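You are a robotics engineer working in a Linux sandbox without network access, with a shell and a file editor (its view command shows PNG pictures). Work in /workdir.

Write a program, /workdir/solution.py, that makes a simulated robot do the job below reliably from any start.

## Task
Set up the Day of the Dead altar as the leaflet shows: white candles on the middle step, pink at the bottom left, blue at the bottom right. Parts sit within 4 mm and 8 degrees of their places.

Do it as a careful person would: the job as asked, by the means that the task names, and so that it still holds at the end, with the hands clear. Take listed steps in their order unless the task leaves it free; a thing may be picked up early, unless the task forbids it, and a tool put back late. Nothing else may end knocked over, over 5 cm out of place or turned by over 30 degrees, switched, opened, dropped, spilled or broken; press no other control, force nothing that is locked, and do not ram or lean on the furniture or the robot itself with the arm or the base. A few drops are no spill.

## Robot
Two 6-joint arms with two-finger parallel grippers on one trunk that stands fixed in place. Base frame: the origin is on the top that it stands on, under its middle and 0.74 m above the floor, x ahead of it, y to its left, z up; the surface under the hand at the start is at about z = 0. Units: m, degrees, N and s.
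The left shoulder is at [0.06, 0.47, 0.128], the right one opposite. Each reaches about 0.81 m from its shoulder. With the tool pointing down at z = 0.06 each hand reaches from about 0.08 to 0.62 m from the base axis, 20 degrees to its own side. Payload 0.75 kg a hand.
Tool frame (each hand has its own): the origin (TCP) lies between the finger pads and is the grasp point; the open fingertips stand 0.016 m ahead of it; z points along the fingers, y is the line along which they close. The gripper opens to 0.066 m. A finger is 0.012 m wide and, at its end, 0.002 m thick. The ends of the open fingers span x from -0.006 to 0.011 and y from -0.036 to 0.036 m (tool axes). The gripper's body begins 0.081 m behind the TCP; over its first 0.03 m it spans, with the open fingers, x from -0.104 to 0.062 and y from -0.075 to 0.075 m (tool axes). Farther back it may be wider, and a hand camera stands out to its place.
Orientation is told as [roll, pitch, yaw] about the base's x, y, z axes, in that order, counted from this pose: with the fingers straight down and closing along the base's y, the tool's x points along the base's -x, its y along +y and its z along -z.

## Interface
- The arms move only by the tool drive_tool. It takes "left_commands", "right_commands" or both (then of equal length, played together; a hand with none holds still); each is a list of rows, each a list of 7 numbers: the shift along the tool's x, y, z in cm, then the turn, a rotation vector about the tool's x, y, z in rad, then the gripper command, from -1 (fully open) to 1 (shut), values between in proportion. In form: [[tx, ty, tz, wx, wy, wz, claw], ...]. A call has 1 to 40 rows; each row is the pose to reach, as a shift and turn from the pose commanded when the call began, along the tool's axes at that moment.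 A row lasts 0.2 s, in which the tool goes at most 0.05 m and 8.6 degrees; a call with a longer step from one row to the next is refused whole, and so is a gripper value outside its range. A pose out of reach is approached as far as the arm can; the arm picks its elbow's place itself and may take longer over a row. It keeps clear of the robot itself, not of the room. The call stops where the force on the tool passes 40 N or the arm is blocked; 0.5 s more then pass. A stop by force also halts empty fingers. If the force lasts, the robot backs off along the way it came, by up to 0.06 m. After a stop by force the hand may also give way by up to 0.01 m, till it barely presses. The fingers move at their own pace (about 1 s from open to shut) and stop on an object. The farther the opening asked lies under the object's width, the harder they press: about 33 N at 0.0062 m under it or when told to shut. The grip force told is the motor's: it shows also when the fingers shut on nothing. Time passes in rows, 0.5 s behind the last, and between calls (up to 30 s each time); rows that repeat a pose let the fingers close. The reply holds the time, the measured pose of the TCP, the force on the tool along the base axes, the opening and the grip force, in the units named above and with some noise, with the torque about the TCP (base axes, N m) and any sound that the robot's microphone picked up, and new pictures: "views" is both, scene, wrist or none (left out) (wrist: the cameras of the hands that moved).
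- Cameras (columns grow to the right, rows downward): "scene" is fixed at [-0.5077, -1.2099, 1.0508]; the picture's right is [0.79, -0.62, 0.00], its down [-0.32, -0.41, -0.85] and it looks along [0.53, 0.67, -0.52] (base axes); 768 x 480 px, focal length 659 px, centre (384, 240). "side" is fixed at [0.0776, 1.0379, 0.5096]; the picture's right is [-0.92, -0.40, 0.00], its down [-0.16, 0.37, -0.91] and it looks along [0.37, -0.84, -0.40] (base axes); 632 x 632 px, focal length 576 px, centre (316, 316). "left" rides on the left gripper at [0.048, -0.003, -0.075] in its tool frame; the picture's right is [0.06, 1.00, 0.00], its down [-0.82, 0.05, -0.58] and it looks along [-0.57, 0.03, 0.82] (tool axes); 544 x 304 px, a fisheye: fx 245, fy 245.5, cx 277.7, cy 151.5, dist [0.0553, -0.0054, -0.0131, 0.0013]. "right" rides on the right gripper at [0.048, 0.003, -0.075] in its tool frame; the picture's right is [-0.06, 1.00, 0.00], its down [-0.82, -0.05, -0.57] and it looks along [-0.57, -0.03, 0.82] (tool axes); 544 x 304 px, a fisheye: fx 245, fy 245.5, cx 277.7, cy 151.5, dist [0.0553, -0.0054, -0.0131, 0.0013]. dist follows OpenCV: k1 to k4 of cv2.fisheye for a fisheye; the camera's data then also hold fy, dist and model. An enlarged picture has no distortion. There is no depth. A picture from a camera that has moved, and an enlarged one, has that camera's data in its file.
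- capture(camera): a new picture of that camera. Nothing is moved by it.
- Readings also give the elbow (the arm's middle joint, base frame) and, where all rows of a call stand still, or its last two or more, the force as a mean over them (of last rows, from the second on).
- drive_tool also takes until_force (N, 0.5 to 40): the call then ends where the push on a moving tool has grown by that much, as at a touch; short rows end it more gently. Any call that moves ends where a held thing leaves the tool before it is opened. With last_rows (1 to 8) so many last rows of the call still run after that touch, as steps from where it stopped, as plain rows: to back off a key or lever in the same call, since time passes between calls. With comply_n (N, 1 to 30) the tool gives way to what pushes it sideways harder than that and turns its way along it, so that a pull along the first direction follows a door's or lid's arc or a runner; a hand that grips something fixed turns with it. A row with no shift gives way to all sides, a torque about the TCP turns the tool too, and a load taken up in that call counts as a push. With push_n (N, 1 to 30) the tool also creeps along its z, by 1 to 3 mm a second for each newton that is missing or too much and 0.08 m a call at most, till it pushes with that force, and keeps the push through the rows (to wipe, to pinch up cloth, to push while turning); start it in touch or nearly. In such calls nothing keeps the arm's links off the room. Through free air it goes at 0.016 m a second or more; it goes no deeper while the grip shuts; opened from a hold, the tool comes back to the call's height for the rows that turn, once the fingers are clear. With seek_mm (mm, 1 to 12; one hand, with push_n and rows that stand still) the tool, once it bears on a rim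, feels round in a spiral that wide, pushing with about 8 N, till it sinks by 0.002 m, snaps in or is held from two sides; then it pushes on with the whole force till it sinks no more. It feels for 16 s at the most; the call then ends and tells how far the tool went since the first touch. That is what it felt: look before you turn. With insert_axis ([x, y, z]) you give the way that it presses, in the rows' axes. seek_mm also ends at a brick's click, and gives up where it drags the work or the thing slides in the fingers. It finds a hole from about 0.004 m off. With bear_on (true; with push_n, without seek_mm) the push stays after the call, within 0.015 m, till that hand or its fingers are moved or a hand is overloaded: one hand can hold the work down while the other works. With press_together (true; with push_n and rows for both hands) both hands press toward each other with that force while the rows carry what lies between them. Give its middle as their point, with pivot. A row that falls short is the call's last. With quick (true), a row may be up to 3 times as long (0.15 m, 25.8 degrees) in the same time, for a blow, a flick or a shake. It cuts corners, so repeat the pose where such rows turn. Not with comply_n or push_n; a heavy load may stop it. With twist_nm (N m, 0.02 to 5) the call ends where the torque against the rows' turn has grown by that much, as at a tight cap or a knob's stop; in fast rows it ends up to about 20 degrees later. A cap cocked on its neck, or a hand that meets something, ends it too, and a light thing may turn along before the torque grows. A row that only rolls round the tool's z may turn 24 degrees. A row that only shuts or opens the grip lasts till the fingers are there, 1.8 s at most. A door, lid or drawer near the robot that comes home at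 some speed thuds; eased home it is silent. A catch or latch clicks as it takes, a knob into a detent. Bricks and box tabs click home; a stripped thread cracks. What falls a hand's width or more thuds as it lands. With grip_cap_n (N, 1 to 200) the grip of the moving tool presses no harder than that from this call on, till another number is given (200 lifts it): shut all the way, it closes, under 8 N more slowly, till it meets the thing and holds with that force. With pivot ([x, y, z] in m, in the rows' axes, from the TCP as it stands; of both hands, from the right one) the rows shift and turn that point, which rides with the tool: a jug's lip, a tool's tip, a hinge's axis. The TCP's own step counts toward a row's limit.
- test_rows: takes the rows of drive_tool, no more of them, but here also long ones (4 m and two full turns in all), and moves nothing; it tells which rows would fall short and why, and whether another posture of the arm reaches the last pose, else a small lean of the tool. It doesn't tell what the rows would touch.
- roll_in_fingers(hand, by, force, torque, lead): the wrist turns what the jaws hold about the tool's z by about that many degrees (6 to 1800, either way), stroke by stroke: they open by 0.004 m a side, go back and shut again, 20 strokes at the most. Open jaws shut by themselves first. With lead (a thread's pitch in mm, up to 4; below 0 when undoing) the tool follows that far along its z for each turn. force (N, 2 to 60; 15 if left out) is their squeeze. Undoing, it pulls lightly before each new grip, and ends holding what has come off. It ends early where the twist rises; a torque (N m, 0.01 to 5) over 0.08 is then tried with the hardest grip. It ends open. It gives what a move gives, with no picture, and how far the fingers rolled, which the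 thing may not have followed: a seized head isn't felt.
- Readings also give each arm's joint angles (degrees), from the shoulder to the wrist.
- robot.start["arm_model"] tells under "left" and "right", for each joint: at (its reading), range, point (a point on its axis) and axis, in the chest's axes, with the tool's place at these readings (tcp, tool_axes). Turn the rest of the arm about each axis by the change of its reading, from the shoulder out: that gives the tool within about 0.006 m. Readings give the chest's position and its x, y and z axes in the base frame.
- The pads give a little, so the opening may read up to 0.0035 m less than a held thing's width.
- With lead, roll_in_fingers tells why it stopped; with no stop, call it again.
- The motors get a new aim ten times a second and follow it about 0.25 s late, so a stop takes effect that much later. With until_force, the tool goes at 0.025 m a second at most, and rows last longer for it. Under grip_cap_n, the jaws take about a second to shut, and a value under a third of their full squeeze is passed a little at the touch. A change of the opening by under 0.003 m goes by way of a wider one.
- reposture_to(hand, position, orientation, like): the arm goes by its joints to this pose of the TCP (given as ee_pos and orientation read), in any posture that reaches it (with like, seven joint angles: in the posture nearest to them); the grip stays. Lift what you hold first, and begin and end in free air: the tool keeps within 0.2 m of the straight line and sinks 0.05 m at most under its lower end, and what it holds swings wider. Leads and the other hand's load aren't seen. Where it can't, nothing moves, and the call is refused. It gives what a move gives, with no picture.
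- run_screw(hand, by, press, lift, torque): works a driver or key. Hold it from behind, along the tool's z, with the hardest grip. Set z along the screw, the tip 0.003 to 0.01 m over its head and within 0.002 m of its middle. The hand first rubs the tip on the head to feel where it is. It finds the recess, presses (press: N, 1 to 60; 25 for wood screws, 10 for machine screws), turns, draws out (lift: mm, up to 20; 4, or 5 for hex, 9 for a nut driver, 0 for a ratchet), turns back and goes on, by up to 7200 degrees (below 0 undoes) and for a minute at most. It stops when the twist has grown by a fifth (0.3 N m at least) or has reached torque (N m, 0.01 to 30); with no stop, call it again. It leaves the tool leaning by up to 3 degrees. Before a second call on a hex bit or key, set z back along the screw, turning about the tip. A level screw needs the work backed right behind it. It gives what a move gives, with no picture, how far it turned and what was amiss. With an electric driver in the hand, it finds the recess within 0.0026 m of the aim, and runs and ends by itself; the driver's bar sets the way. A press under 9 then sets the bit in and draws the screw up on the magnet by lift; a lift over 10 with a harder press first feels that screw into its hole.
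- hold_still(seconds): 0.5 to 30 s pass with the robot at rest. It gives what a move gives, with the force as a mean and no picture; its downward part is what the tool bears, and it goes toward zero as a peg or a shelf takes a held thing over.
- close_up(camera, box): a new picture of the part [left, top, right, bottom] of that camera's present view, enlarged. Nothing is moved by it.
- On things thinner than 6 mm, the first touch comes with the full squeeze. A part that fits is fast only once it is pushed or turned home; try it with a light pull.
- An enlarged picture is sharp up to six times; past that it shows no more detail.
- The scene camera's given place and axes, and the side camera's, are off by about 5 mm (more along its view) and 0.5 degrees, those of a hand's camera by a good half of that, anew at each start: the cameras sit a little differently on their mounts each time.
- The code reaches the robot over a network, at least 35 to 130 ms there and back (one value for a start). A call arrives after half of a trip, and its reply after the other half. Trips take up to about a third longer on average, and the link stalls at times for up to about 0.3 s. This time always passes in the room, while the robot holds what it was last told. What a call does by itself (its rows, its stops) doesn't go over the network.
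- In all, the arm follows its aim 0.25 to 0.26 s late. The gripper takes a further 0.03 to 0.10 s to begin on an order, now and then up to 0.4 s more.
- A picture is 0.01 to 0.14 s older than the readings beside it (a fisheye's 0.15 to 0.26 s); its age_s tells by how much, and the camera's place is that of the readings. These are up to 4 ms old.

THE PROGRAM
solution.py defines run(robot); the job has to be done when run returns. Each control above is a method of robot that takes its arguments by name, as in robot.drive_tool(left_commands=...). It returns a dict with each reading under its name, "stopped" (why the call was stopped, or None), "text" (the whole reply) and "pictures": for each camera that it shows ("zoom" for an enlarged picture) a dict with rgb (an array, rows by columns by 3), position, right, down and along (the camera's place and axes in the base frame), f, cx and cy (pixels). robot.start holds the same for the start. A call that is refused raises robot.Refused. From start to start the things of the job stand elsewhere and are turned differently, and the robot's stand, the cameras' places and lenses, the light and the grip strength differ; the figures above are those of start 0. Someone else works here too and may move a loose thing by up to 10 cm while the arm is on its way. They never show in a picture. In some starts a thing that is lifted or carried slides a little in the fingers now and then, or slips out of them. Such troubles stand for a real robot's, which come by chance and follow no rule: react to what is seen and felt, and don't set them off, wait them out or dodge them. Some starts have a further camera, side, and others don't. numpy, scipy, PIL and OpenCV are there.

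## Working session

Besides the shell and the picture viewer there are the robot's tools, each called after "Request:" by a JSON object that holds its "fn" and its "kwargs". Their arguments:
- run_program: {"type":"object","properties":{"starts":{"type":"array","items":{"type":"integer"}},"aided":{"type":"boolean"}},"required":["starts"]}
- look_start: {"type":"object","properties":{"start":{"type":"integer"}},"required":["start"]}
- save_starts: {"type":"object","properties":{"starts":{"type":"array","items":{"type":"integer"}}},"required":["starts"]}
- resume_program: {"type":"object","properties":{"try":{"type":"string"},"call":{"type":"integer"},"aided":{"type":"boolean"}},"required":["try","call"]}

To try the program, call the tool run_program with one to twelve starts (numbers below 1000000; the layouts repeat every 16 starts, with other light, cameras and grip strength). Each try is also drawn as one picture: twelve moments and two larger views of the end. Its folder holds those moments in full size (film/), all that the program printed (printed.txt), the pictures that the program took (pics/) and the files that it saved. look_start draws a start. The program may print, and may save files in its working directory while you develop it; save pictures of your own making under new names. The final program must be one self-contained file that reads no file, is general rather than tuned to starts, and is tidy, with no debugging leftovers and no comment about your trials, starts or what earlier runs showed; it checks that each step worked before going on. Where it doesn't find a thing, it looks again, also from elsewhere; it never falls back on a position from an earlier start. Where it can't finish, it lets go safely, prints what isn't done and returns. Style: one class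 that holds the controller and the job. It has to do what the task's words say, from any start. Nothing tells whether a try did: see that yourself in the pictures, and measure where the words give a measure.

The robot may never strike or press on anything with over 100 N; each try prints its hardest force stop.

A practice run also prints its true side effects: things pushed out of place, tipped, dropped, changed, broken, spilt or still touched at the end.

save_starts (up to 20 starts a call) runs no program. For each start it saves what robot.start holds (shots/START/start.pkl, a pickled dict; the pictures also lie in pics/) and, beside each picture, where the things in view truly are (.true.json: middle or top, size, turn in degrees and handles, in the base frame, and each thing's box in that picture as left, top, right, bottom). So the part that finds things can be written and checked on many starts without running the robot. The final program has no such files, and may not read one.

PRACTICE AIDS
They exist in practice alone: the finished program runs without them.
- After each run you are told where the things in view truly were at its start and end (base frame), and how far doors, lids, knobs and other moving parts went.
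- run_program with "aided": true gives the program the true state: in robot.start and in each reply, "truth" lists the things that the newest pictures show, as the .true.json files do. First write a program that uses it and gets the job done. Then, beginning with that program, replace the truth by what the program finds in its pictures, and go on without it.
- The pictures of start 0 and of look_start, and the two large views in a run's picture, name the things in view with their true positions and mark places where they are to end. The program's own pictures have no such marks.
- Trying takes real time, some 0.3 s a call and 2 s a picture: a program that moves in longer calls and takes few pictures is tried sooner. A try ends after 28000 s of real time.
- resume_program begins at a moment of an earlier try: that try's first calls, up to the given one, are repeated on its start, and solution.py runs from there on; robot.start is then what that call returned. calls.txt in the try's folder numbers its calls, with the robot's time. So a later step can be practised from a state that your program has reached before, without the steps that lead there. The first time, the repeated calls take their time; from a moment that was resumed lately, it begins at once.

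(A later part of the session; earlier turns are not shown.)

```bash
cd /workdir/dev; cat src/p3_motion.py
```

```text
# ------------------------------------------------------------------ the job

SAFE = 25  # clearance kept on the way from one place to another
ROOMY = 16  # clearance that is ample while taking hold or letting go
BACK = 45  # how far the hand backs off along its fingers
RISE = 50  # how far a part is lifted straight up
HOVER = 15  # how far over the rim of its seat a part is brought in
POOR = -60  # the worth of a way to take or leave a part that is just good enough
DETOUR = {"cross": -15, "candle": -25, "arch": -40}  # the worth of passing a part to the other hand
HOME = np.array([0, -38, 88, 0, 100, 0]) * DEG
TRAVEL = np.array([450, 450, 350, 130, 180, 90])  # roughly how far the hand goes for a radian of each joint
MIDDLE = np.array([330, 40])  # the middle of the working area
ARM_DOUBT = np.r_[np.array([4, 1.5, 1.5, 3.5, 2, 2]) * DEG,  # how far joint readings, base and camera mount may be off
                  25, 25, 2, np.array([.4, .4, .1]) * DEG, 3, 3, 3, np.full(3, .35 * DEG)]
ARM_SCATTER = np.r_[.35, .35, .3, np.full(3, .06 * DEG)]


def effort(change):
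    """The size of a change of joint angles."""
    return norm(change * TRAVEL, axis=-1)


class AltarSetter:
    """Finds the parts, plans the arms' moves and sets the altar up in the leaflet's order."""

    def __init__(self, robot):
        self.robot = robot
        self.troubles = RuntimeError, LookupError, ValueError, robot.Refused
        self.random = np.random.default_rng(0)
        self.cameras = {name: Record(lens=picture, pose=self.camera_pose(picture), white=np.full(3, 5.3))
                        for name, picture in robot.start["pictures"].items()}
        self.arms = [Record(name=name, side=side, shoulder=shift(60, 470 * side, 128), base=shift(60, 470 * side, 128),
                            offsets=np.zeros(6), opening=OPEN, play=16, held=None, shunned=[], sightings=[], errors=np.zeros(18))
                     for name, side in (("left", 1), ("right", -1))]
        self.read(robot.start)
        for arm in self.arms:
            arm.mount = arm.given_mount = inv(self.tool(arm)) @ self.cameras[arm.name].pose
        self.table = Record(pose=shift(*MIDDLE), half=np.array([380, 580]))
        self.altar = None
        self.things = []
        self.floor = 230
        self.whim = 0
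        self.spot = None
        self.tasks = []

    def log(self, *a): getattr(self.robot, "note", lambda *a: None)(self, *a)  #D
    # -------------------------------------------------------------- the robot's state

    @staticmethod
    def camera_pose(picture):
        axes = np.stack([picture["right"], picture["down"], picture["along"]], 1)
        return twist(np.r_[np.multiply(picture["position"], 1000), Rotation.from_matrix(axes).as_rotvec()])

    def read(self, reply):
        for arm in self.arms:
            rotation = Rotation.from_euler("xyz", reply[arm.name + "_orientation"], degrees=True)
            pose = twist(np.r_[np.multiply(reply[arm.name + "_ee_pos"], 1000), rotation.as_rotvec()]) @ DOWN
            arm.reading = inverse(inv(arm.shoulder) @ pose)
            arm.width = reply[arm.name + "_width"] * 1000
            if arm.held:
                arm.held.pose = self.tool(arm) @ arm.grip

    def other(self, arm):
        return self.arms[arm is self.arms[0]]

    @staticmethod
    def joints(arm):
        return arm.reading + arm.offsets

    def tool(self, arm):
        return arm.base @ forward(self.joints(arm))

    @staticmethod
    def reach(arm, tools):
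        """Joint angles for tool poses, and whether the arm can take them."""
        joints = inverse(inv(arm.base) @ tools)
        return joints, ((joints > JOINT_LOW) & (joints < JOINT_HIGH)).all(-1)

    @staticmethod
    def links(arm, joints, width):
        poses = [arm.base @ pose for pose in frames(joints)]
        return ([thing("link", pose, form) for pose, form in zip(poses, LINKS)]
                + [thing("finger", poses[2] @ shift(y=side * width / 2), form) for side, form in FINGERS.items()])

    def stand(self):
        return [thing("mast", np.eye(4), MAST)] + [thing("pedestal", arm.base, PEDESTAL) for arm in self.arms]

    # -------------------------------------------------------------- moving

    def obstacles(self, arm=None, ignored=(), ghosts=()):
        """The skins of the things, and for an arm also of the other arm, ready for distance queries."""
        body = self.stand() + list(ghosts)
        if arm:
            other, ignored = self.other(arm), (arm.held, *ignored)
            body += self.links(other, self.joints(other), other.width)
        skins = [apply(item.pose, item.shape.skin) for item in self.others(*ignored)]
        return cKDTree(np.vstack(skins + [apply(item.pose, item.shape.skin[::4]) for item in body]), balanced_tree=False)

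    def clearance(self, arm, joints, obstacles, hand, limit=SAFE + 5, close=False):
        """The least distance from the arm, with the spheres of its hand, to anything else, up to a limit.

        In close work, gaps at the fingertips count threefold. Otherwise the height over the table
        counts a third, since loose things may have been moved there.
        """
        groups = [np.vstack(rows) for rows in LINK_BEADS[:2]] + [hand]
        upper, fore, tool = [apply(arm.base @ pose, group[:, :3]) for pose, group in zip(frames(joints), groups)]
        centres, radii = np.concatenate([upper, fore, tool], 1), np.vstack(groups)[:, 3]
        gaps = (centres[..., 2] - radii - self.floor + 1) / (1 if close else 3)
        gaps[:, :len(groups[0])] = limit
        for chosen in (radii < 5, (radii >= 5) & (radii < 20), radii >= 20):
            nearest = obstacles.query(centres[:, chosen], distance_upper_bound=radii[chosen].max() + limit)[0]
            gaps[:, chosen] = np.minimum(gaps[:, chosen], nearest - radii[chosen])
        gaps[:, radii < 5] *= 3 if close else 1
        own = norm(tool[:, ::2, None] - upper[:, None], axis=-1).min(2) - hand[::2, 3] - radii[0]
        barred = norm(apply(forward(joints - arm.offsets), hand[:, :3]) - KEEP_OUT[:3], axis=-1) - hand[:, 3] - KEEP_OUT[3]
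        off_axis = norm(fore[:, -1:, :2] - arm.base[:2, 3], axis=-1) - HUB
        return np.hstack([gaps, own, off_axis, 4 * barred[:, hand[:, 3] > 1]]).min(1, initial=limit)

    @staticmethod
    def load(part, grip):
        """A few well spread points of a part, as small spheres in the tool's frame."""
        points = np.vstack([part.shape.corners, part.shape.skin[::5]])
        chosen, gaps = [], np.full(len(points), np.inf)
        for _ in range(50):
            chosen.append(points[gaps.argmax()])
            gaps = np.minimum(gaps, norm(points - chosen[-1], axis=1))
        return np.insert(apply(grip, np.array(chosen)), 3, 1, 1)

    def hand(self, arm):
        """Spheres that fill a hand and what it holds."""
        if arm.held:
            return np.vstack([hand_beads(arm.width), self.load(arm.held, arm.grip)])
        return hand_beads(arm.opening)

    def route(self, arm, goal, room):
        """Joint angles by way of which the arm gets to the goal, found by growing a tree of ways from either end."""
        ends = np.array([arm.aim + arm.offsets, goal])
        margins, trees = self.clearance(arm, ends, *room), [[[end]] for end in ends]

        def line(start, end, step):
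            return np.linspace(start, end, int(effort(end - start) / step) + 2)

        def stride(start, end):
            path = line(start, end, 12)
            wanted = np.minimum((margins - 2 + effort(path[:, None] - ends) * safe / 200).min(1), safe)
            for first in range(1, len(path), 15):
                free = self.clearance(arm, path[first:first + 15], *room) > wanted[first:first + 15]
                if not free.all():
                    return path[(first + free.argmin() - 1) * 4 // 5]
            return end

        def grow(tree, target):
            way = tree[effort(np.array([way[-1] for way in tree]) - target).argmin()]
            tree.append(way + [stride(way[-1], target)])
            return tree[-1]

        for count in range(800):
            safe, side = SAFE / (1 + count / 250), count % 2
            step = self.random.normal(size=6) * np.repeat([3, .5 * DEG], 3) * (count % 25)
            near = arm.base @ forward(trees[side][self.random.integers(len(trees[side]))][-1] if count > 20 else ends[side])
            target = self.reach(arm, shift(z=14 * (count % 11)) @ near @ twist(step))[0]
            if count % 7 == 6:
                target = self.random.normal((ends[side] + HOME) / 2, 35 * DEG)
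            way = grow(trees[side], np.clip(target, JOINT_LOW, JOINT_HIGH))
            back = grow(trees[1 - side], way[-1])
            if back[-1] is way[-1]:
                way = (way + back[::-1])[::1 - 2 * side]
                rest, stops = [node for pair in zip(way, way[1:]) for node in line(*pair, 70)[1:]], [ends[0]]
                while rest:
                    last = next((index for index in range(len(rest))[::-1] if stride(stops[-1], rest[index]) is rest[index]), 0)
                    stops, rest = stops + [rest[last]], rest[last + 1:]
                if count > 30: self.log("   route", arm.name, count, len(stops), margins)  #D
                return stops
        raise LookupError("no free way for the %s arm" % arm.name)

    def anchor(self, arm):
        """Commands the pose that the hand has, so that the commanded pose is known again."""
        arm.aim, arm.lead = arm.reading, np.zeros(6)
        arm.command = arm.reading - sag(arm.reading)
        pose = arm.shoulder @ forward(arm.command) @ DOWN
        angles = Rotation.from_matrix(pose[:3, :3]).as_euler("xyz", degrees=True)
        self.read(self.robot.reposture_to(hand=arm.name, position=(pose[:3, 3] / 1000).tolist(),
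                                          orientation=angles.tolist()))

    def drive(self, arm, commands, **options):
        """Sends joint commands as rows, and makes sure that the arm followed and still has its load."""
        for first in range(0, len(commands), 40):
            chunk = np.array(commands[first:first + 40])
            steps = untwist(inv(forward(arm.command)) @ forward(chunk))
            rows = np.c_[steps[:, :3] / 10, steps[:, 3:], np.full(len(steps), 1 - 2 * arm.opening / OPEN)]
            try:
                reply = self.robot.drive_tool(**{arm.name + "_commands": rows.tolist()}, **options)
            except self.robot.Refused:
                self.anchor(arm)
                raise
            arm.command = chunk[-1]
            self.read(reply)
            trouble, lag = reply["stopped"], untwist(inv(forward(arm.command)) @ forward(arm.reading))
            if arm.held and arm.width < max(arm.held_width - 9, .5):
                trouble = "the %s slipped out" % arm.held.kind
                self.things, arm.held = self.others(arm.held), None
            if "out of reach" in reply["text"] or norm(lag[:3]) > 45 or norm(lag[3:]) > 7 * DEG:
                trouble = trouble or "it did not follow"
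            if trouble:
                self.anchor(arm)
                self.spot = self.tool(arm)[:3, 3]
                raise RuntimeError("the %s arm stopped: %s" % (arm.name, trouble))

    def follow(self, arm, path, rest=2):
        """Takes the arm through joint angles, commanding ahead of them by its sag and friction."""
        commands = []
        for aim in path - arm.offsets:
            arm.lead = np.clip(arm.lead + 8 * (aim - arm.aim), -FRICTION, FRICTION)
            arm.aim = aim
            commands.append(aim - sag(aim) + arm.lead)
        self.drive(arm, commands + commands[-1:] * rest)

    def travel(self, arm, goal):
        """Goes to joint angles by a free way, slowing down at each bend and where it is narrow."""
        room = self.obstacles(arm), self.hand(arm)
        path, stops = [], self.route(arm, goal, room)
        for start, end in zip(stops, stops[1:]):
            line = np.linspace(start, end, 31)
            steps = untwist(inv(forward(line[:-1])) @ forward(line[1:]))
            angles = np.maximum(norm(steps[:, 3:], axis=1), np.abs(line[1] - start).max())
            rows = np.maximum(norm(steps[:, :3], axis=1) / 40, angles / (6.8 * DEG)) + 1e-3
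            times = np.r_[0, np.cumsum(rows / np.clip(self.clearance(arm, line[1:], *room) / (SAFE + 5), .25, 1))]
            shares = np.interp(eased(int(times[-1]) + 4), times / times[-1], np.linspace(0, 1, len(line)))
            path.append(start + np.outer(shares, end - start))
        self.follow(arm, np.vstack(path))

    def go_home(self):
        """Takes the empty hands up and out of the way."""
        for arm in sorted(self.arms, key=lambda arm: -self.tool(arm)[2, 3]):
            if not arm.held and effort(self.joints(arm) - HOME) > 30:
                self.travel(arm, HOME)

    def glide(self, arm, *goals, pace=10):
        """Takes the tool straight from pose to pose, by about pace millimetres a row."""
        poses = [arm.base @ forward(arm.aim + arm.offsets)]
        for goal in goals:
            step = untwist(inv(poses[-1]) @ goal)
            rows = int(max(norm(step[:3]) / pace, norm(step[3:]) / (3 * DEG))) + 3
            poses += list(poses[-1] @ twist(np.outer(eased(rows), step)))
        self.follow(arm, np.clip(self.reach(arm, np.array(poses[1:]))[0], JOINT_LOW - RESERVE, JOINT_HIGH + RESERVE))

    def nudge(self, arm, steps):
        """Adds steps to the joint commands, and takes the pose that comes of it as the aim."""
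        self.drive(arm, arm.command + steps)
        arm.aim = arm.reading
        arm.lead = np.clip(arm.command - arm.reading + sag(arm.reading), -FRICTION, FRICTION)

    def land(self, arm, points, places, tolerance):
        """Brings points of the tool, which hover over their places, down through them.

        The other joints are nudged till the shoulder alone can do it; their friction then keeps the tool on its line.
        """
        for lenience in (1, 1, 1, 1, 1.2, 1.4, 1.6, 1.8, 2, 2.3, 2.6, 3, np.inf):
            spots = apply(arm.base @ forward(self.joints(arm) + np.vstack([np.diag(FRICTION), np.zeros(6)])), points)
            swing, offsets = spots[1] - spots[-1], places - spots
            misses = offsets - swing * offsets[..., 2:] / swing[:, 2:]
            worst = norm(misses[-1], axis=1).max()
            self.log("   land", misses[-1][:, :2].ravel(), offsets[-1][:, 2])  #D
            if worst < tolerance * lenience:
                break
            rates = (misses[-1] - misses[:-1]).reshape(6, -1).T
            step = FRICTION * np.linalg.lstsq(rates, misses[-1].ravel(), rcond=.03)[0] * min(.7, 1 / worst)
            self.nudge(arm, [step, step])
        angle = FRICTION[1] * (offsets[-1, :, 2].mean() - 7) / swing[:, 2].mean()
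        slack = FRICTION - (arm.command - arm.reading + sag(arm.reading))
        self.nudge(arm, np.outer(slack[1] + angle * np.r_[eased(5), 1, 1], np.eye(6)[1]))

    def set_jaws(self, arm, opening, **options):
        """Opens or shuts the fingers while the arm stays where it is, without pushing."""
        arm.opening, arm.aim, arm.lead = opening, arm.reading, np.zeros(6)
        self.drive(arm, [arm.aim - sag(arm.aim)] * 7, **options)
```

```bash
cd /workdir/dev; cat src/p4_seeing.py src/p5_planning.py
```

```text
    # -------------------------------------------------------------- seeing

    def aim_view(self, view):
        """Sets a view's camera pose, and the robot that it may show, by what is known of the arms."""
        view.pose, view.robot, view.depths = self.cameras[view.camera].pose, self.stand(), {}
        for arm, (reading, width) in zip(self.arms, view.readings):
            links = self.links(arm, reading + arm.offsets, width)
            if arm.name == view.camera:
                view.pose = links.pop(2).pose @ arm.mount
            view.robot += links

    def picture(self, camera, window):
        """An enlarged view of a part of a camera's picture, given in shares of its size."""
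        size = self.cameras[camera].lens["rgb"].shape[1::-1]
        shot = self.robot.close_up(camera=camera, box=np.multiply(window, size * 2).round().astype(int).tolist())
        return self.make_view(camera, shot["pictures"]["zoom"])

    def make_view(self, camera, shot):
        view = Record(camera=camera, rgb=cv2.GaussianBlur(np.asarray(shot["rgb"], "u1"), (0, 0), .6), focal=shot["f"],
                      centre=np.array([shot["cx"], shot["cy"]]) - .5,
                      readings=[(arm.reading, arm.width) for arm in self.arms])
        view.n = getattr(self.robot, "n", 0)  #D
        self.aim_view(view)
        self.balance(view)
        return view

    def balance(self, view):
        """Finds what white looks like in a view, from the altar and the table top."""
        pixels = lattice(view, 14)
        logs, directions = log_colour(sample(view.rgb, pixels)).reshape(-1, 3), rays(view, pixels.reshape(-1, 2))
        eye, camera = view.pose[:3, 3], self.cameras[view.camera]
        depth = cast(self.things + view.robot, eye, directions)[0]
        spots = floor_spots(view, directions)
        if self.altar is None:
            logs = logs[np.isinf(depth) & (np.abs(spots[:, :2] - MIDDLE) < 260).all(1)]
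            logs = logs[logs.sum(1).argsort()]
            camera.white = np.median(logs[-len(logs) // 6:], 0)
        else:
            table = np.isinf(depth) & self.on_table(spots, 20)
            treads = np.isfinite(depth) & (cast([self.altar], eye, directions)[0] == depth)
            treads[treads] = np.isin((eye[2] + directions[treads, 2] * depth[treads]).round(1), np.array(STEPS)[:, 2])
            whites = np.vstack([logs[table] @ TONES - PALETTE[0][1:4], logs[treads] @ TONES])
            whites = whites[(np.abs(whites - camera.white @ TONES)[:, 1:] < .18).all(1)]
            if len(whites) > 40:
                camera.white = np.median(whites, 0) @ inv(TONES)
        view.white = camera.white.astype("f4")

    def register(self, view, rough=False):
        """Corrects a view's pose by the altar in it, and learns from that where its camera and arm truly are."""
        altar, others = thing("altar", self.altar.pose), self.others(self.altar)
        if len(outline(view, altar, others)[0]) < 40:
            return False
        if rough:
            altar.pose = search([view], altar, scatter(altar, 96, 8, range(-12, 13, 3)), 7)
            fit([view], altar, others, (30, 30, 30, 8, 8, 8), (14, 9, 6))
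        if self.floor:
            quality, covariance = fit([view], altar, others, (12, 12, 12, 2, 2, 2), (4, 2, 1), view.pose)
        else:
            quality, covariance = fit([view], altar, others, (1.5, 1.5, 1.5, .3, .3, .3), (2.5, 1), view.pose)
        self.log("   register", view.camera, quality, untwist(inv(view.pose) @ self.altar.pose @ inv(altar.pose) @ view.pose) / [1, 1, 1, DEG, DEG, DEG])  #D
        if not quality > .55:
            return False
        seen = inv(view.pose) @ altar.pose
        for arm, (reading, _) in zip(self.arms, view.readings):
            if arm.name == view.camera:
                arm.sightings.append((reading, seen, np.linalg.cholesky(inv(covariance + np.diag(ARM_SCATTER ** 2))).T))
                self.calibrate(arm)
                self.aim_view(view)
        self.cameras[view.camera].pose = view.pose = self.altar.pose @ inv(seen)
        return True

    def calibrate(self, arm):
        """Fits an arm's joint offsets, its base and its camera's mount to all its sightings of the altar."""
        readings, seen, weights = map(np.array, zip(*arm.sightings))

        def misfit(scaled):
            errors = scaled * ARM_DOUBT
            arm.offsets, arm.base = errors[:6], arm.shoulder @ twist(errors[6:12])
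            arm.mount = arm.given_mount @ twist(errors[12:])
            misses = untwist(seen @ inv(self.altar.pose) @ arm.base @ forward(readings + arm.offsets) @ arm.mount)
            return np.r_[dot(weights, misses[:, None]).ravel(), scaled]

        arm.errors = least_squares(misfit, arm.errors, loss="soft_l1", f_scale=2, max_nfev=30).x
        misfit(arm.errors)

    def recentre(self):
        """Moves the altar so that the calibrated shoulders lie where they belong."""
        left, right = (arm.base[:2, 3] for arm in self.arms)
        drift = shift(*(left + right) / 2) @ turn("z", np.arctan2(*(left - right) * (-1, 1))) @ shift(-60)
        self.altar.pose = inv(drift) @ self.altar.pose
        for arm in self.arms:
            self.calibrate(arm)

    def others(self, *items):
        return [other for other in self.things if not any(other is item for item in items)]

    def find_table(self, views):
        """Finds the table top's outline."""
        places = area((-400, -1000), (1100, 1000), 8)
        top = votes(views, self.things, np.dstack([places, np.zeros(places.shape[:2])]), TABLE) > .5
        top = cv2.morphologyEx(np.uint8(top), cv2.MORPH_OPEN, np.ones((5, 5))) > 0
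        centre, size, angle = cv2.minAreaRect(places[top].astype("f4"))
        self.table = Record(pose=shift(*centre) @ turn("z", angle * DEG), half=np.divide(size, 2))

    def on_table(self, points, margin):
        return (np.abs(apply(inv(self.table.pose), points)[..., :2]) < self.table.half - margin).all(-1)

    def find_leaflet(self, views):
        """Finds the leaflet's stand by its outline against the table."""
        masked, poses = [], []
        for view in views:
            directions = rays(view, lattice(view, 8).reshape(-1, 2))
            depth = depth_map(view, self.things)
            bare = self.on_table(floor_spots(view, directions), 20).reshape(depth.shape) & (depth > 9000)
            bare = cv2.resize(cv2.erode(np.uint8(bare), None), view.rgb.shape[1::-1])
            masked.append(Record(**{**vars(view), "rgb": view.rgb * bare[..., None]}))
        for y in (-420, 0, 420):
            item = thing("leaflet", shift(560, y))
            for reach, step, yaws in ((240, 15, range(-16, 17, 4)), (16, 4, range(-3, 4))):
                item.pose = search(self.best_views(masked, item, 7), item, scatter(item, reach, step, yaws), step)
            poses.append(item.pose)
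        return self.confirm("leaflet", 1, views, poses)

    def supports(self):
        return [item for item in self.things if item.kind in ("altar", "block", "rack")]

    @staticmethod
    def leeway(item, reach):
        """By how much a resting thing may differ from its supposed pose."""
        return (reach, reach, 1.5, .5, .5, 10) if item.pose[2, 2] > .99 else (reach, reach, 10, 12, 12, 12)

    def guesses(self, kind, count, views, low, high, ways):
        """Poses in a part of the table at which the views' colours suggest a thing of a kind."""
        form = SHAPES[kind]
        step = np.clip(form.radius / 25, 3.5, 8)
        places = area(low, high, step)
        heights = ground(self.supports(), places)
        alike = [item for item in self.things if item.shape.pieces[-1].colour == form.pieces[-1].colour]
        taken = ground(alike + self.named("leaflet") + self.stand()[1:], places) > heights
        poses = []
        for rest in ways:
            standing = abs(rest[2, 2]) > .99
            turns = 1 if standing and kind in ROUND else int(np.pi * form.radius / step)
            scores, yaws = sweep(views, form, rest, self.things, places, heights, around(turns))
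            scores[taken | ~self.on_table(np.dstack([places, heights]), 0)] = 0
            if standing:
                scores[cv2.morphologyEx(heights, cv2.MORPH_GRADIENT, np.ones((5, 5))) > 5] = 0
            for _ in range(count):
                best = np.unravel_index(scores.argmax(), scores.shape)
                if scores[best] > .13:
                    poses.append(shift(*places[best], heights[best]) @ turn("z", yaws[best]) @ rest)
                scores[norm(places - places[best], axis=2) < max(30, form.radius * .7)] = 0
        return poses

    def confirm(self, kind, count, views, poses):
        """Fits a kind of thing from each of the poses, and adds those that the views bear out best, count at most."""
        tried, found = [], []
        for pose in poses:
            item = thing(kind, pose)
            chosen = self.best_views(views, item)
            if abs(pose[2, 2]) < .99:
                for size in (1, .5):
                    item.pose = search(chosen, item, jiggle(item, np.multiply((7, 7, 10, 15, 15, 15), size), shift(*middle(item))), 5 * size)
            elif kind in ("block", "rack"):
                item.pose = search(chosen, item, scatter(item, 36, 4, range(-12, 13, 3)), 4)
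            quality = fit(chosen, item, self.things, self.leeway(item, 10), (10, 6, 3, 1.5))[0]
            item.quality = credit(chosen, item, self.things, quality)
            tried.append(item)
        self.info = sorted([np.nan_to_num(item.quality) for item in tried])[::-1]  #D
        self.log("  seek", kind, count, np.array(self.info)[:8])  #D
        tried = [item for item in tried if item.quality > .35]
        for item in sorted(tried, key=lambda item: -item.quality - .1 * (item.pose[2, 2] > .99)):
            if len(found) < count and all(norm(middle(item) - middle(other)) > 25 for other in found + self.named(kind)):
                found.append(item)
        self.things += found
        return found

    def named(self, kind):
        return [item for item in self.things if item.kind == kind]

    def seek(self, kind, count, views, low=(-130, -700), high=(800, 780), anyhow=False):
        """Looks for things of a kind in a part of the table: as they are laid out, or in any way they may have come to lie."""
        if kind == "leaflet":
            return self.find_leaflet(views)
        holder, holes = HOLES.get(family(kind), (None, ()))
        poses = [item.pose @ turn("z", yaw) @ shift(*hole, 6) for item in self.named(holder) for hole in holes
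                 for yaw in (0, np.pi)]
        poses += [task.goal for task in self.tasks if anyhow and task.kind == kind]
        ways = rests(kind) if anyhow and family(kind) in GRASPS else rests(kind)[:holder is None]
        return self.confirm(kind, count, views, poses + self.guesses(kind, 2 * count + 3, views, low, high, ways))

    def best_views(self, views, item, count=5):
        """The views that show most of a thing."""
        points, worth = apply(item.pose, item.shape.skin[::len(item.shape.skin) // 40]), []
        for view in views:
            pixels, ahead = project(view, points)
            distance = norm(points - view.pose[:3, 3], axis=1)
            nearest = sample(depth_map(view, self.others(item)), (pixels[None] - 3.5) / 8)[0]
            worth.append(((framed(view, pixels) & (ahead > 15) & (nearest > distance - 5)) / distance).sum())
        return [views[index] for index in np.argsort(worth)[-count:] if worth[index]]


    def vantage(self, arm, points, distances, slope, eyes=(), ghosts=(), subject=None):
        """Joint angles from which a hand's camera has a free view of points, near a slope and across earlier eyes' views."""
        centre = points.mean(0)
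        azimuth, slant, distance, roll = combos(around(16), np.arange(0, 73, 12) * DEG, distances, around(8))
        sights = shift(*centre) @ turn("z", azimuth) @ turn("y", slant) @ turn("z", roll) @ DOWN @ shift(z=-distance)
        joints, able = self.reach(arm, sights @ turn("y", GAZE) @ shift(*-arm.mount[:3, 3]))
        cost = (700 * abs(slant - slope * DEG) + distance + .3 * effort(joints - self.joints(arm))
                + 60 * abs(joints[:, 3]) + self.random.normal(0, 50 * self.whim, len(able)))[able]
        joints, sights, other = joints[able], sights[able], self.other(arm)
        screens = self.others(subject) + self.stand() + list(ghosts[-5:] or self.links(other, self.joints(other), other.width))
        for point in points:
            offsets = sights[:, :3, 3] - point
            cost += 1500 / len(points) * (cast(screens, point, unit(offsets))[0] < norm(offsets, axis=1))
        if len(eyes):
            alike = np.max((sights[:, :3, 2] @ unit(centre - eyes).T) ** 2, 1)
            cost += 500 * (alike + alike ** 20)
        room = self.obstacles(arm, ghosts=ghosts), hand_beads(OPEN)
        for batch in np.array_split(joints[cost.argsort()], len(cost) // 100 + 1):
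            free = batch[self.clearance(arm, batch, *room, limit=2 * SAFE) > (SAFE if self.floor else 1.7 * SAFE)]
            if len(free):
                return free[0]
        raise LookupError("no view for the %s arm" % arm.name)

    def look(self, arm, window=WIDE, rough=False):
        view = self.picture(arm.name, window)
        self.register(view, rough)
        return view

    def look_from(self, arm, joints, window=WIDE, rough=False):
        arm.opening = OPEN
        self.travel(arm, joints)
        return self.look(arm, window, rough)

    # -------------------------------------------------------------- planning

    @staticmethod
    @cache
    def grasps(kind, play):
        """The ways in which a hand can hold a part, in groups of one width: tool poses in the part's frame."""
        groups, skin = [], cKDTree(SHAPES[kind].skin)
        for point, yaw, slants, width, bite, handicap in GRASPS[family(kind)]:
            slant, tilt, flip = combos(slants, range(-170, 181, 10), (0, 180) if point[1] else [0])
            tools = (shift(*point) @ turn("z", yaw * DEG) @ turn("x", slant * DEG) @ turn("y", tilt * DEG)
                     @ turn("z", flip * DEG) @ DOWN @ shift(-PADS[0], 0, bite - 16))
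            opening = min(width + play, OPEN)
            hand = hand_beads(opening)
            tools = tools[(skin.query(apply(tools, hand[:, :3]))[0] - hand[:, 3]).min(1) > 1]
            groups.append(Record(tools=symmetries(kind)[:, None] @ tools, cost=handicap + (16 - play) / 2, width=width,
                                 opening=opening))
        return groups

    @staticmethod
    def stages(part, tools, rise=0):
        """Tool poses, three on the way of an empty hand away from a part there, and three on that of a hand with it."""
        back, raised = tools @ shift(z=-BACK), shift(z=rise) @ tools
        if part.kind == "tamal":
            back = shift(z=BACK) @ tools
        return np.stack([tools, (tools + back) / 2, back, shift(z=35) @ back,
                         (tools + raised) / 2, raised, raised + (back - tools) * .45])

    def ease(self, arm, stages, obstacles, opening):
        """How well an arm can go through the stages of taking hold or letting go; -inf where it cannot."""
        joints = self.reach(arm, stages)[0].reshape(len(stages), -1, 6)
        spare = np.minimum(joints - JOINT_LOW, JOINT_HIGH - joints).min((0, 2)) / DEG
        room = np.where((spare > 2) & (np.ptp(joints, axis=0).max(1) < 1), ROOMY, 0.)
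        for stage in joints:
            room[room > 2] = np.minimum(room[room > 2], self.clearance(
                arm, stage[room > 2], obstacles, hand_beads(opening), ROOMY, close=True))
        tilt = np.arccos(-stages[0, ..., 2, 2].clip(-1, 1)).ravel()
        cost = (80 / np.maximum(room, 1) + 40 / np.clip(spare, 1, 30)
                + joints[0, :, 3] ** 2 + joints[0, :, 5] ** 2 / 4 + 2 * tilt ** 2)
        for tool in arm.shunned:
            change = (stages[0] - tool).reshape(-1, 4, 4)
            cost += 8 * np.exp(-3 * (change[:, :3, :3] ** 2).sum((1, 2))) * (norm(change[:, :3, 3], axis=1) < 110)
        return np.where(room > 2, -cost, -np.inf).reshape(stages.shape[1:-2])

    def access(self, part, ghosts):
        """How well a hand can take hold of a part if further things stand about."""
        obstacles = self.obstacles(ignored=[part], ghosts=ghosts)
        return max(self.ease(arm, self.stages(part, part.pose @ group.tools, RISE), obstacles, group.opening).max() - group.cost
                   for arm in self.arms for group in self.grasps(part.kind, 8))

    def settings(self, arm, part, task, tools, opening):
        """For grasps of a part: the tool poses at which it is let go at its goal, and how well the arm manages them."""
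        drop = np.maximum(task.depth + 14 - apply(tools, PADS)[..., 2], 0) * (task.depth > 40)
        poses = shift(z=drop) @ task.goal @ tools
        stages = self.stages(part, poses, task.depth - drop + HOVER)
        return poses, self.ease(arm, stages, self.obstacles(ignored=[part]), opening)

    def transfer(self, part, task, detour=-np.inf):
        """The best arm, grasp and tool pose for taking a part to a goal. A change of grip on the way is worth detour."""
        obstacles, best = self.obstacles(ignored=[part]), Record(score=-np.inf, direct=False)
        for group in self.grasps(part.kind, 16) + self.grasps(part.kind, 8):
            for arm in self.arms if best.score < -20 - group.cost else ():
                take = self.ease(arm, self.stages(part, part.pose @ group.tools, RISE), obstacles, group.opening)
                usable = np.isfinite(take.max(0))
                if usable.any():
                    take, tools = take[:, usable], group.tools[:, usable]
                    places, leave = self.settings(arm, part, task, tools, group.opening)
                    scores = (take.max(0) + np.maximum(leave.max(0), detour) - group.cost
                              + self.random.normal(0, self.whim, usable.sum()))
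                    if scores.max() > best.score:
                        index = scores.argmax()
                        best = Record(score=scores.max(), part=part, arm=arm, group=group,
                                      grip=inv(tools[take[:, index].argmax(), index]),
                                      place=places[leave[:, index].argmax(), index], direct=leave[:, index].max() > detour)
        return best

    @staticmethod
    def hand_gap(giver, tool, opening):
        """The room between a hand that holds a part, and then lets go, and another one at a pose in the part's frame."""
        own, hand = hand_beads(giver.width + 14), hand_beads(opening)
        holder = apply(inv(giver.grip) @ shift(z=[0, -BACK]), own[:, :3]).reshape(-1, 3)
        return (cdist(apply(tool, hand[:, :3]), holder) - hand[:, 3:] - np.tile(own[:, 3], 2)).min()

    def meeting(self, giver, task):
        """Where a hand offers what it holds to the other one, and how that one takes it."""
        part, taker, options = giver.held, self.other(giver), []
        for group in self.grasps(part.kind, 16):
            worth = np.maximum(self.settings(taker, part, task, group.tools, group.opening)[1].max(0), POOR) - group.cost
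            for tool, value in zip(group.tools.reshape(-1, 4, 4), np.tile(worth, len(group.tools))):
                gap = self.hand_gap(giver, tool, group.opening)
                if gap > 2.5:
                    options.append((value - 40 / min(gap, 12), tool, group))
        obstacles = self.obstacles(ignored=[part])
        spots = self.random.uniform((120, -160, 180), (330, 160, 380), (3000, 3))
        poses = twist(np.c_[spots, Rotation.random(len(spots), self.random).as_rotvec()]) @ shift(*-part.shape.centre)
        poses = poses[obstacles.query(spots)[0] > part.shape.radius + SAFE]
        for _, tool, group in sorted(options, key=lambda option: -option[0])[:30]:
            scores = (self.ease(giver, self.stages(part, poses @ inv(giver.grip)), obstacles, OPEN) - poses[:, 2, 3] / 100
                      + self.ease(taker, self.stages(part, poses @ tool), obstacles, OPEN))
            for pose in poses[np.argsort(-scores)[:min(5, np.isfinite(scores).sum())]]:
                offer = self.reach(giver, pose @ inv(giver.grip))[0]
                ahead = self.obstacles(ignored=self.things, ghosts=self.links(giver, offer, 0)[:3])
                if self.clearance(taker, self.reach(taker, self.stages(part, pose @ tool))[0], ahead, hand_beads(0)).min() > 12:
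                    return offer, Record(part=part, arm=taker, group=group, grip=inv(tool))
        raise RuntimeError("no way to pass the %s to the other hand" % part.kind)
```

```bash
cd /workdir/dev; cat src/p6_handling.py
```

```text
    # -------------------------------------------------------------- handling

    def post_watch(self, arm, part, task, tool, passing=()):
        """Takes the other hand out of an arm's way, to where its camera will see the part over its goal."""
        joints = self.reach(arm, np.array([*passing, *self.stages(part, tool, task.depth + HOVER)[[3, 0, 6]]]))[0]
        ghosts = [link for stage in [*np.linspace(joints[-4:][0], joints[-1], 5), *joints] for link in self.links(arm, stage, 40)]
        foot = part.shape.corners[part.shape.corners[:, 2] < 25]
        points = apply(shift(z=task.depth + np.array([10, 40])) @ task.goal, foot[::len(foot) // 4 + 1]).reshape(-1, 3)
        watcher = self.other(arm)
        watcher.opening = OPEN
        distances = np.add((230, 290, 360, 450), 90 * (part.kind == "arch"))
        try:
            self.travel(watcher, self.vantage(watcher, points, distances, 50, [(tool @ arm.mount)[:3, 3]], ghosts, part))
        except LookupError:
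            self.log("   no watch")  #D
            self.travel(watcher, HOME)

    def make_way(self, arm, tool):
        """Travels to a tool pose, if need be after sending the other arm home. Tells whether it was sent."""
        with suppress(LookupError):
            self.travel(arm, self.reach(arm, tool)[0])
            return False
        self.travel(self.other(arm), HOME)
        self.travel(arm, self.reach(arm, tool)[0])
        return True

    def measure(self, arm, views):
        """Finds how a part sits in the fingers. Tells whether it is seen there."""
        part = arm.held
        part.pose = self.tool(arm) @ arm.grip
        before = arm.grip  #D
        quality = locate(views, part, self.others(part), (1.2, .4, 1.2, 1, 2.2, 1), self.tool(arm) @ shift(*PADS))
        self.log("  measure", quality, untwist(shift(*-PADS) @ inv(self.tool(arm)) @ part.pose @ inv(before) @ shift(*PADS)) / [1, 1, 1, DEG, DEG, DEG], part.info, views, part)  #D
        if quality > .45:
            arm.grip = inv(self.tool(arm)) @ part.pose
        return quality > .45

    def close_on(self, plan):
        """Goes in along the fingers and shuts them on a part."""
        arm, part, tool = plan.arm, plan.part, plan.part.pose @ inv(plan.grip)
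        if not self.reach(arm, self.stages(part, tool))[1].all():
            raise RuntimeError("the %s is not as it seemed" % part.kind)
        arm.play, arm.slack, self.spot = plan.group.opening - plan.group.width, 10, middle(part)
        self.glide(arm, *self.stages(part, tool)[[2, 0]])
        self.log("  at grasp", untwist(inv(tool) @ self.tool(arm)) / [1, 1, 1, DEG, DEG, DEG])  #D
        soft = part.kind in ("tamal", "marigold") and plan.group.width > 15
        self.set_jaws(arm, 0, grip_cap_n=4 if soft else 25)
        self.log("  width", arm.width, plan.group.width)  #D
        if arm.width < .7 or abs(arm.width + 2 - plan.group.width) > 7:
            self.let_go(arm, part)
            raise RuntimeError("the fingers missed the %s" % part.kind)
        arm.held, arm.held_width = part, arm.width
        arm.grip = inv(self.tool(arm)) @ part.pose
        arm.grip[1, 3] -= apply(arm.grip @ inv(plan.grip), PADS)[1]

    def let_go(self, arm, part):
        """Opens the fingers a little and backs off along them."""
        arm.held = None
        self.set_jaws(arm, min(arm.width + 1 + arm.play, OPEN))
        self.glide(arm, *self.stages(part, self.tool(arm))[2:4])

    def pick_up(self, plan):
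        """Goes to a part, makes sure that it and its neighbours are still there, and lifts it."""
        arm, part = plan.arm, plan.part
        arm.opening = plan.group.opening
        self.make_way(arm, self.stages(part, part.pose @ inv(plan.grip))[3])
        expected, view = middle(part), self.look(arm)
        self.log("  presence", *[(item.kind, round(float(presence([view], item, self.others(item))), 2)) for item in self.parts() if norm(middle(item) - expected) < 160])  #D
        gone = [item for item in self.parts() if norm(middle(item) - expected) < 160 and presence([view], item, self.others(item)) < .15]
        self.things = self.others(*gone)
        if gone or not self.recheck(part, [view]) or norm(middle(part) - expected) > 7:
            self.log("  gone", [(item.kind, middle(item)) for item in gone], [view])  #D
            self.spot = expected
            raise RuntimeError("things have been moved")
        self.close_on(plan)
        self.glide(arm, *self.stages(part, self.tool(arm), RISE)[5:], pace=7)

    def hand_over(self, giver, task):
        """Passes a part to the other hand, which takes it as it suits the goal."""
        offer, plan = self.meeting(giver, task)
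        taker = plan.arm
        self.travel(taker, HOME)
        self.travel(giver, offer)
        taker.opening = plan.group.opening
        self.travel(taker, self.reach(taker, plan.part.pose @ inv(plan.grip) @ shift(z=-BACK))[0])
        if not self.measure(giver, [self.look(arm) for arm in self.arms]):
            raise RuntimeError("the %s is not seen in the fingers" % task.kind)
        if self.hand_gap(giver, inv(plan.grip), plan.group.opening) < 1:
            raise RuntimeError("the %s has slid in the fingers" % task.kind)
        self.close_on(plan)
        self.let_go(giver, plan.part)
        self.travel(giver, HOME)

    def best_setting(self, arm, task, like):
        """The tool pose, near another one, at which a hand best lets go of what it holds at a goal; None if it cannot.

        If need be the part is let go leaning, and a little early, as far as the goal's slack allows.
        """
        form, pivots = arm.held.shape, shift(*task.goal[:3, 3]) @ turn("z", around(9))
        for lean in task.slack * np.array([0, .15, .4, 1]):
            seats = (pivots @ turn("x", lean * DEG) @ inv(pivots) @ task.goal)[:9 if lean else 1]
            lift = apply(task.goal, form.corners)[:, 2].min() - apply(seats, form.corners)[..., 2].min(1)
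            seats = inv(task.goal) @ shift(z=lift + min(.6 * lean, 8)) @ seats
            tools = (seats[:, None] @ symmetries(arm.held.kind) @ inv(arm.grip)).reshape(-1, 4, 4)
            poses, scores = self.settings(arm, arm.held, task, tools, min(arm.width + arm.play, OPEN))
            if np.isfinite(scores.max()):
                if lean: self.log("   lean", lean)  #D
                return poses[(scores - 5 * norm((poses - like)[:, :3, :3], axis=(1, 2))).argmax()]
        return None

    def sits(self, arm, feet, seat):
        """Whether both hands' cameras show the feet of a held part at their places."""
        seen = self.measure(arm, [self.look(arm), self.look(self.other(arm), NEAR)])
        self.log("  sunk", norm(apply(self.tool(arm) @ arm.grip, feet) - apply(seat, feet), axis=1).max(), arm.held.kind)  #D
        return seen and norm(apply(self.tool(arm) @ arm.grip, feet) - apply(seat, feet), axis=1).max() < 12

    def put_down(self, arm, task, tool):
        """Brings a part over a goal, corrects by what both hands' cameras see, and lowers it till it sits."""
        part, watcher, base = arm.held, self.other(arm), task.base and self.occupant(task.base)
        feet = np.array([(0, y, 0) for y in ((-120, 120) if part.kind == "arch" else [0])])
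        aside = (base.pose - task.base.goal)[:2, 3] if base else (0, 0)
        rim = max(task.depth - (tool @ arm.grip - task.goal)[2, 3], 1)
        self.make_way(arm, self.stages(part, tool, rim + HOVER)[6])
        if effort(self.joints(watcher) - HOME) < 30:
            self.post_watch(arm, part, task, tool)
        for attempt in range(4):
            if not self.measure(arm, [self.look(arm), self.look(watcher, NEAR)]) and task.kind:
                raise RuntimeError("the %s is not seen in the fingers" % task.kind)
            tool = self.best_setting(arm, task, tool)
            if tool is None:
                raise RuntimeError("the %s has turned in the fingers" % part.kind)
            seat = tool @ arm.grip
            rim = max(task.depth - (seat - task.goal)[2, 3], 1)
            self.glide(arm, shift(*aside, rim + HOVER) @ tool, shift(*aside, rim + 3 + 3 * len(feet)) @ tool, pace=7)
            self.land(arm, apply(arm.grip, feet), apply(shift(*aside, rim) @ seat, feet), 1 if base else .6)
            height = (part.pose - seat)[2, 3]
            self.log("  dipped", height - rim, (apply(part.pose, feet) - apply(seat, feet)).ravel())  #D
            if rim > 5 and height < rim - 2:
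                self.glide(arm, shift(z=-3) @ tool, pace=4)
                height = (part.pose - seat)[2, 3]
                self.log("  lowered", (apply(part.pose, feet) - apply(seat, feet)).ravel())  #D
            self.spot = seat[:3, 3]
            if height < max(2 + attempt, rim / 3) and (task.kind not in SLENDER or self.sits(arm, feet, seat)):
                self.let_go(arm, part)
                if not self.recheck(part, [self.look(arm), self.look(watcher, NEAR)], task.goal):
                    raise RuntimeError("the %s did not stay" % part.kind)
                return
            self.glide(arm, *self.stages(part, tool, rim + HOVER)[5:], pace=7)
        raise RuntimeError("the %s does not go in" % part.kind)

    def move(self, plan, task):
        """Takes a part straight to a goal."""
        arm, part = plan.arm, plan.part
        self.log("move", part.kind, arm.name, plan.score, middle(part), "to", task.goal[:3, 3], "tilt", np.arccos(-plan.grip[2, 2].clip(-1, 1)) / DEG, "open", plan.group.opening)  #D
        self.post_watch(arm, part, task, plan.place, self.stages(part, part.pose @ inv(plan.grip), RISE)[[3, 0, 6]])
        self.pick_up(plan)
        self.put_down(arm, task, plan.place @ plan.grip @ inv(arm.grip))

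    def deliver(self, arm, task):
        """Puts what a hand holds at a goal, if its grip allows that. Tells whether it did."""
        tool = self.best_setting(arm, task, np.zeros((4, 4)))
        if tool is not None:
            self.log("deliver", arm.held.kind, arm.name, task.goal[:3, 3])  #D
            self.post_watch(arm, arm.held, task, tool, [self.tool(arm)])
            self.put_down(arm, task, tool)
        return tool is not None

    def parkings(self, part, rest, slack=20):
        """Goals for a part that rests in some way on free places of the table, those in front of the altar first."""
        places = np.insert(area((60, -420), (420, 460), 20).reshape(-1, 2), 2, 10, 1)
        room = np.minimum(self.obstacles(ignored=[part]).query(places)[0] - part.shape.radius, 60)
        worth = self.random.normal(6 * room - norm(places - self.altar.pose[:3, 3], axis=1), 40 * self.whim)
        covered = ground(self.others(part) + self.stand()[1:], places[:, :2]) > 0
        worth[(room < 10) | covered | ~self.on_table(places, 110)] = -np.inf
        yaws = around(1 if part.kind in ROUND and abs(rest[2, 2]) > .99 else 4)
        for _ in range(8):
            place = places[worth.argmax()]
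            for yaw in yaws if np.isfinite(worth.max()) else ():
                yield Record(kind=None, goal=shift(*place[:2]) @ turn("z", yaw) @ rest, depth=3, slack=slack, base=None)
            worth[norm(places - place, axis=1) < 110] = -np.inf

    def park(self, part, task):
        """Moves a part to a place on the table from which it can be taken to its goal. Tells whether there is one."""
        options = []
        for stop in self.parkings(part, rests(part.kind)[0]):
            plan = self.transfer(part, stop)
            if plan.direct:
                onward = self.transfer(thing(part.kind, stop.goal), task, POOR).score
                options.append((plan.score + onward, plan, stop))
                if onward > -35:
                    break
        if options:
            self.move(*max(options, key=lambda option: option[0])[1:])
        return bool(options)
```

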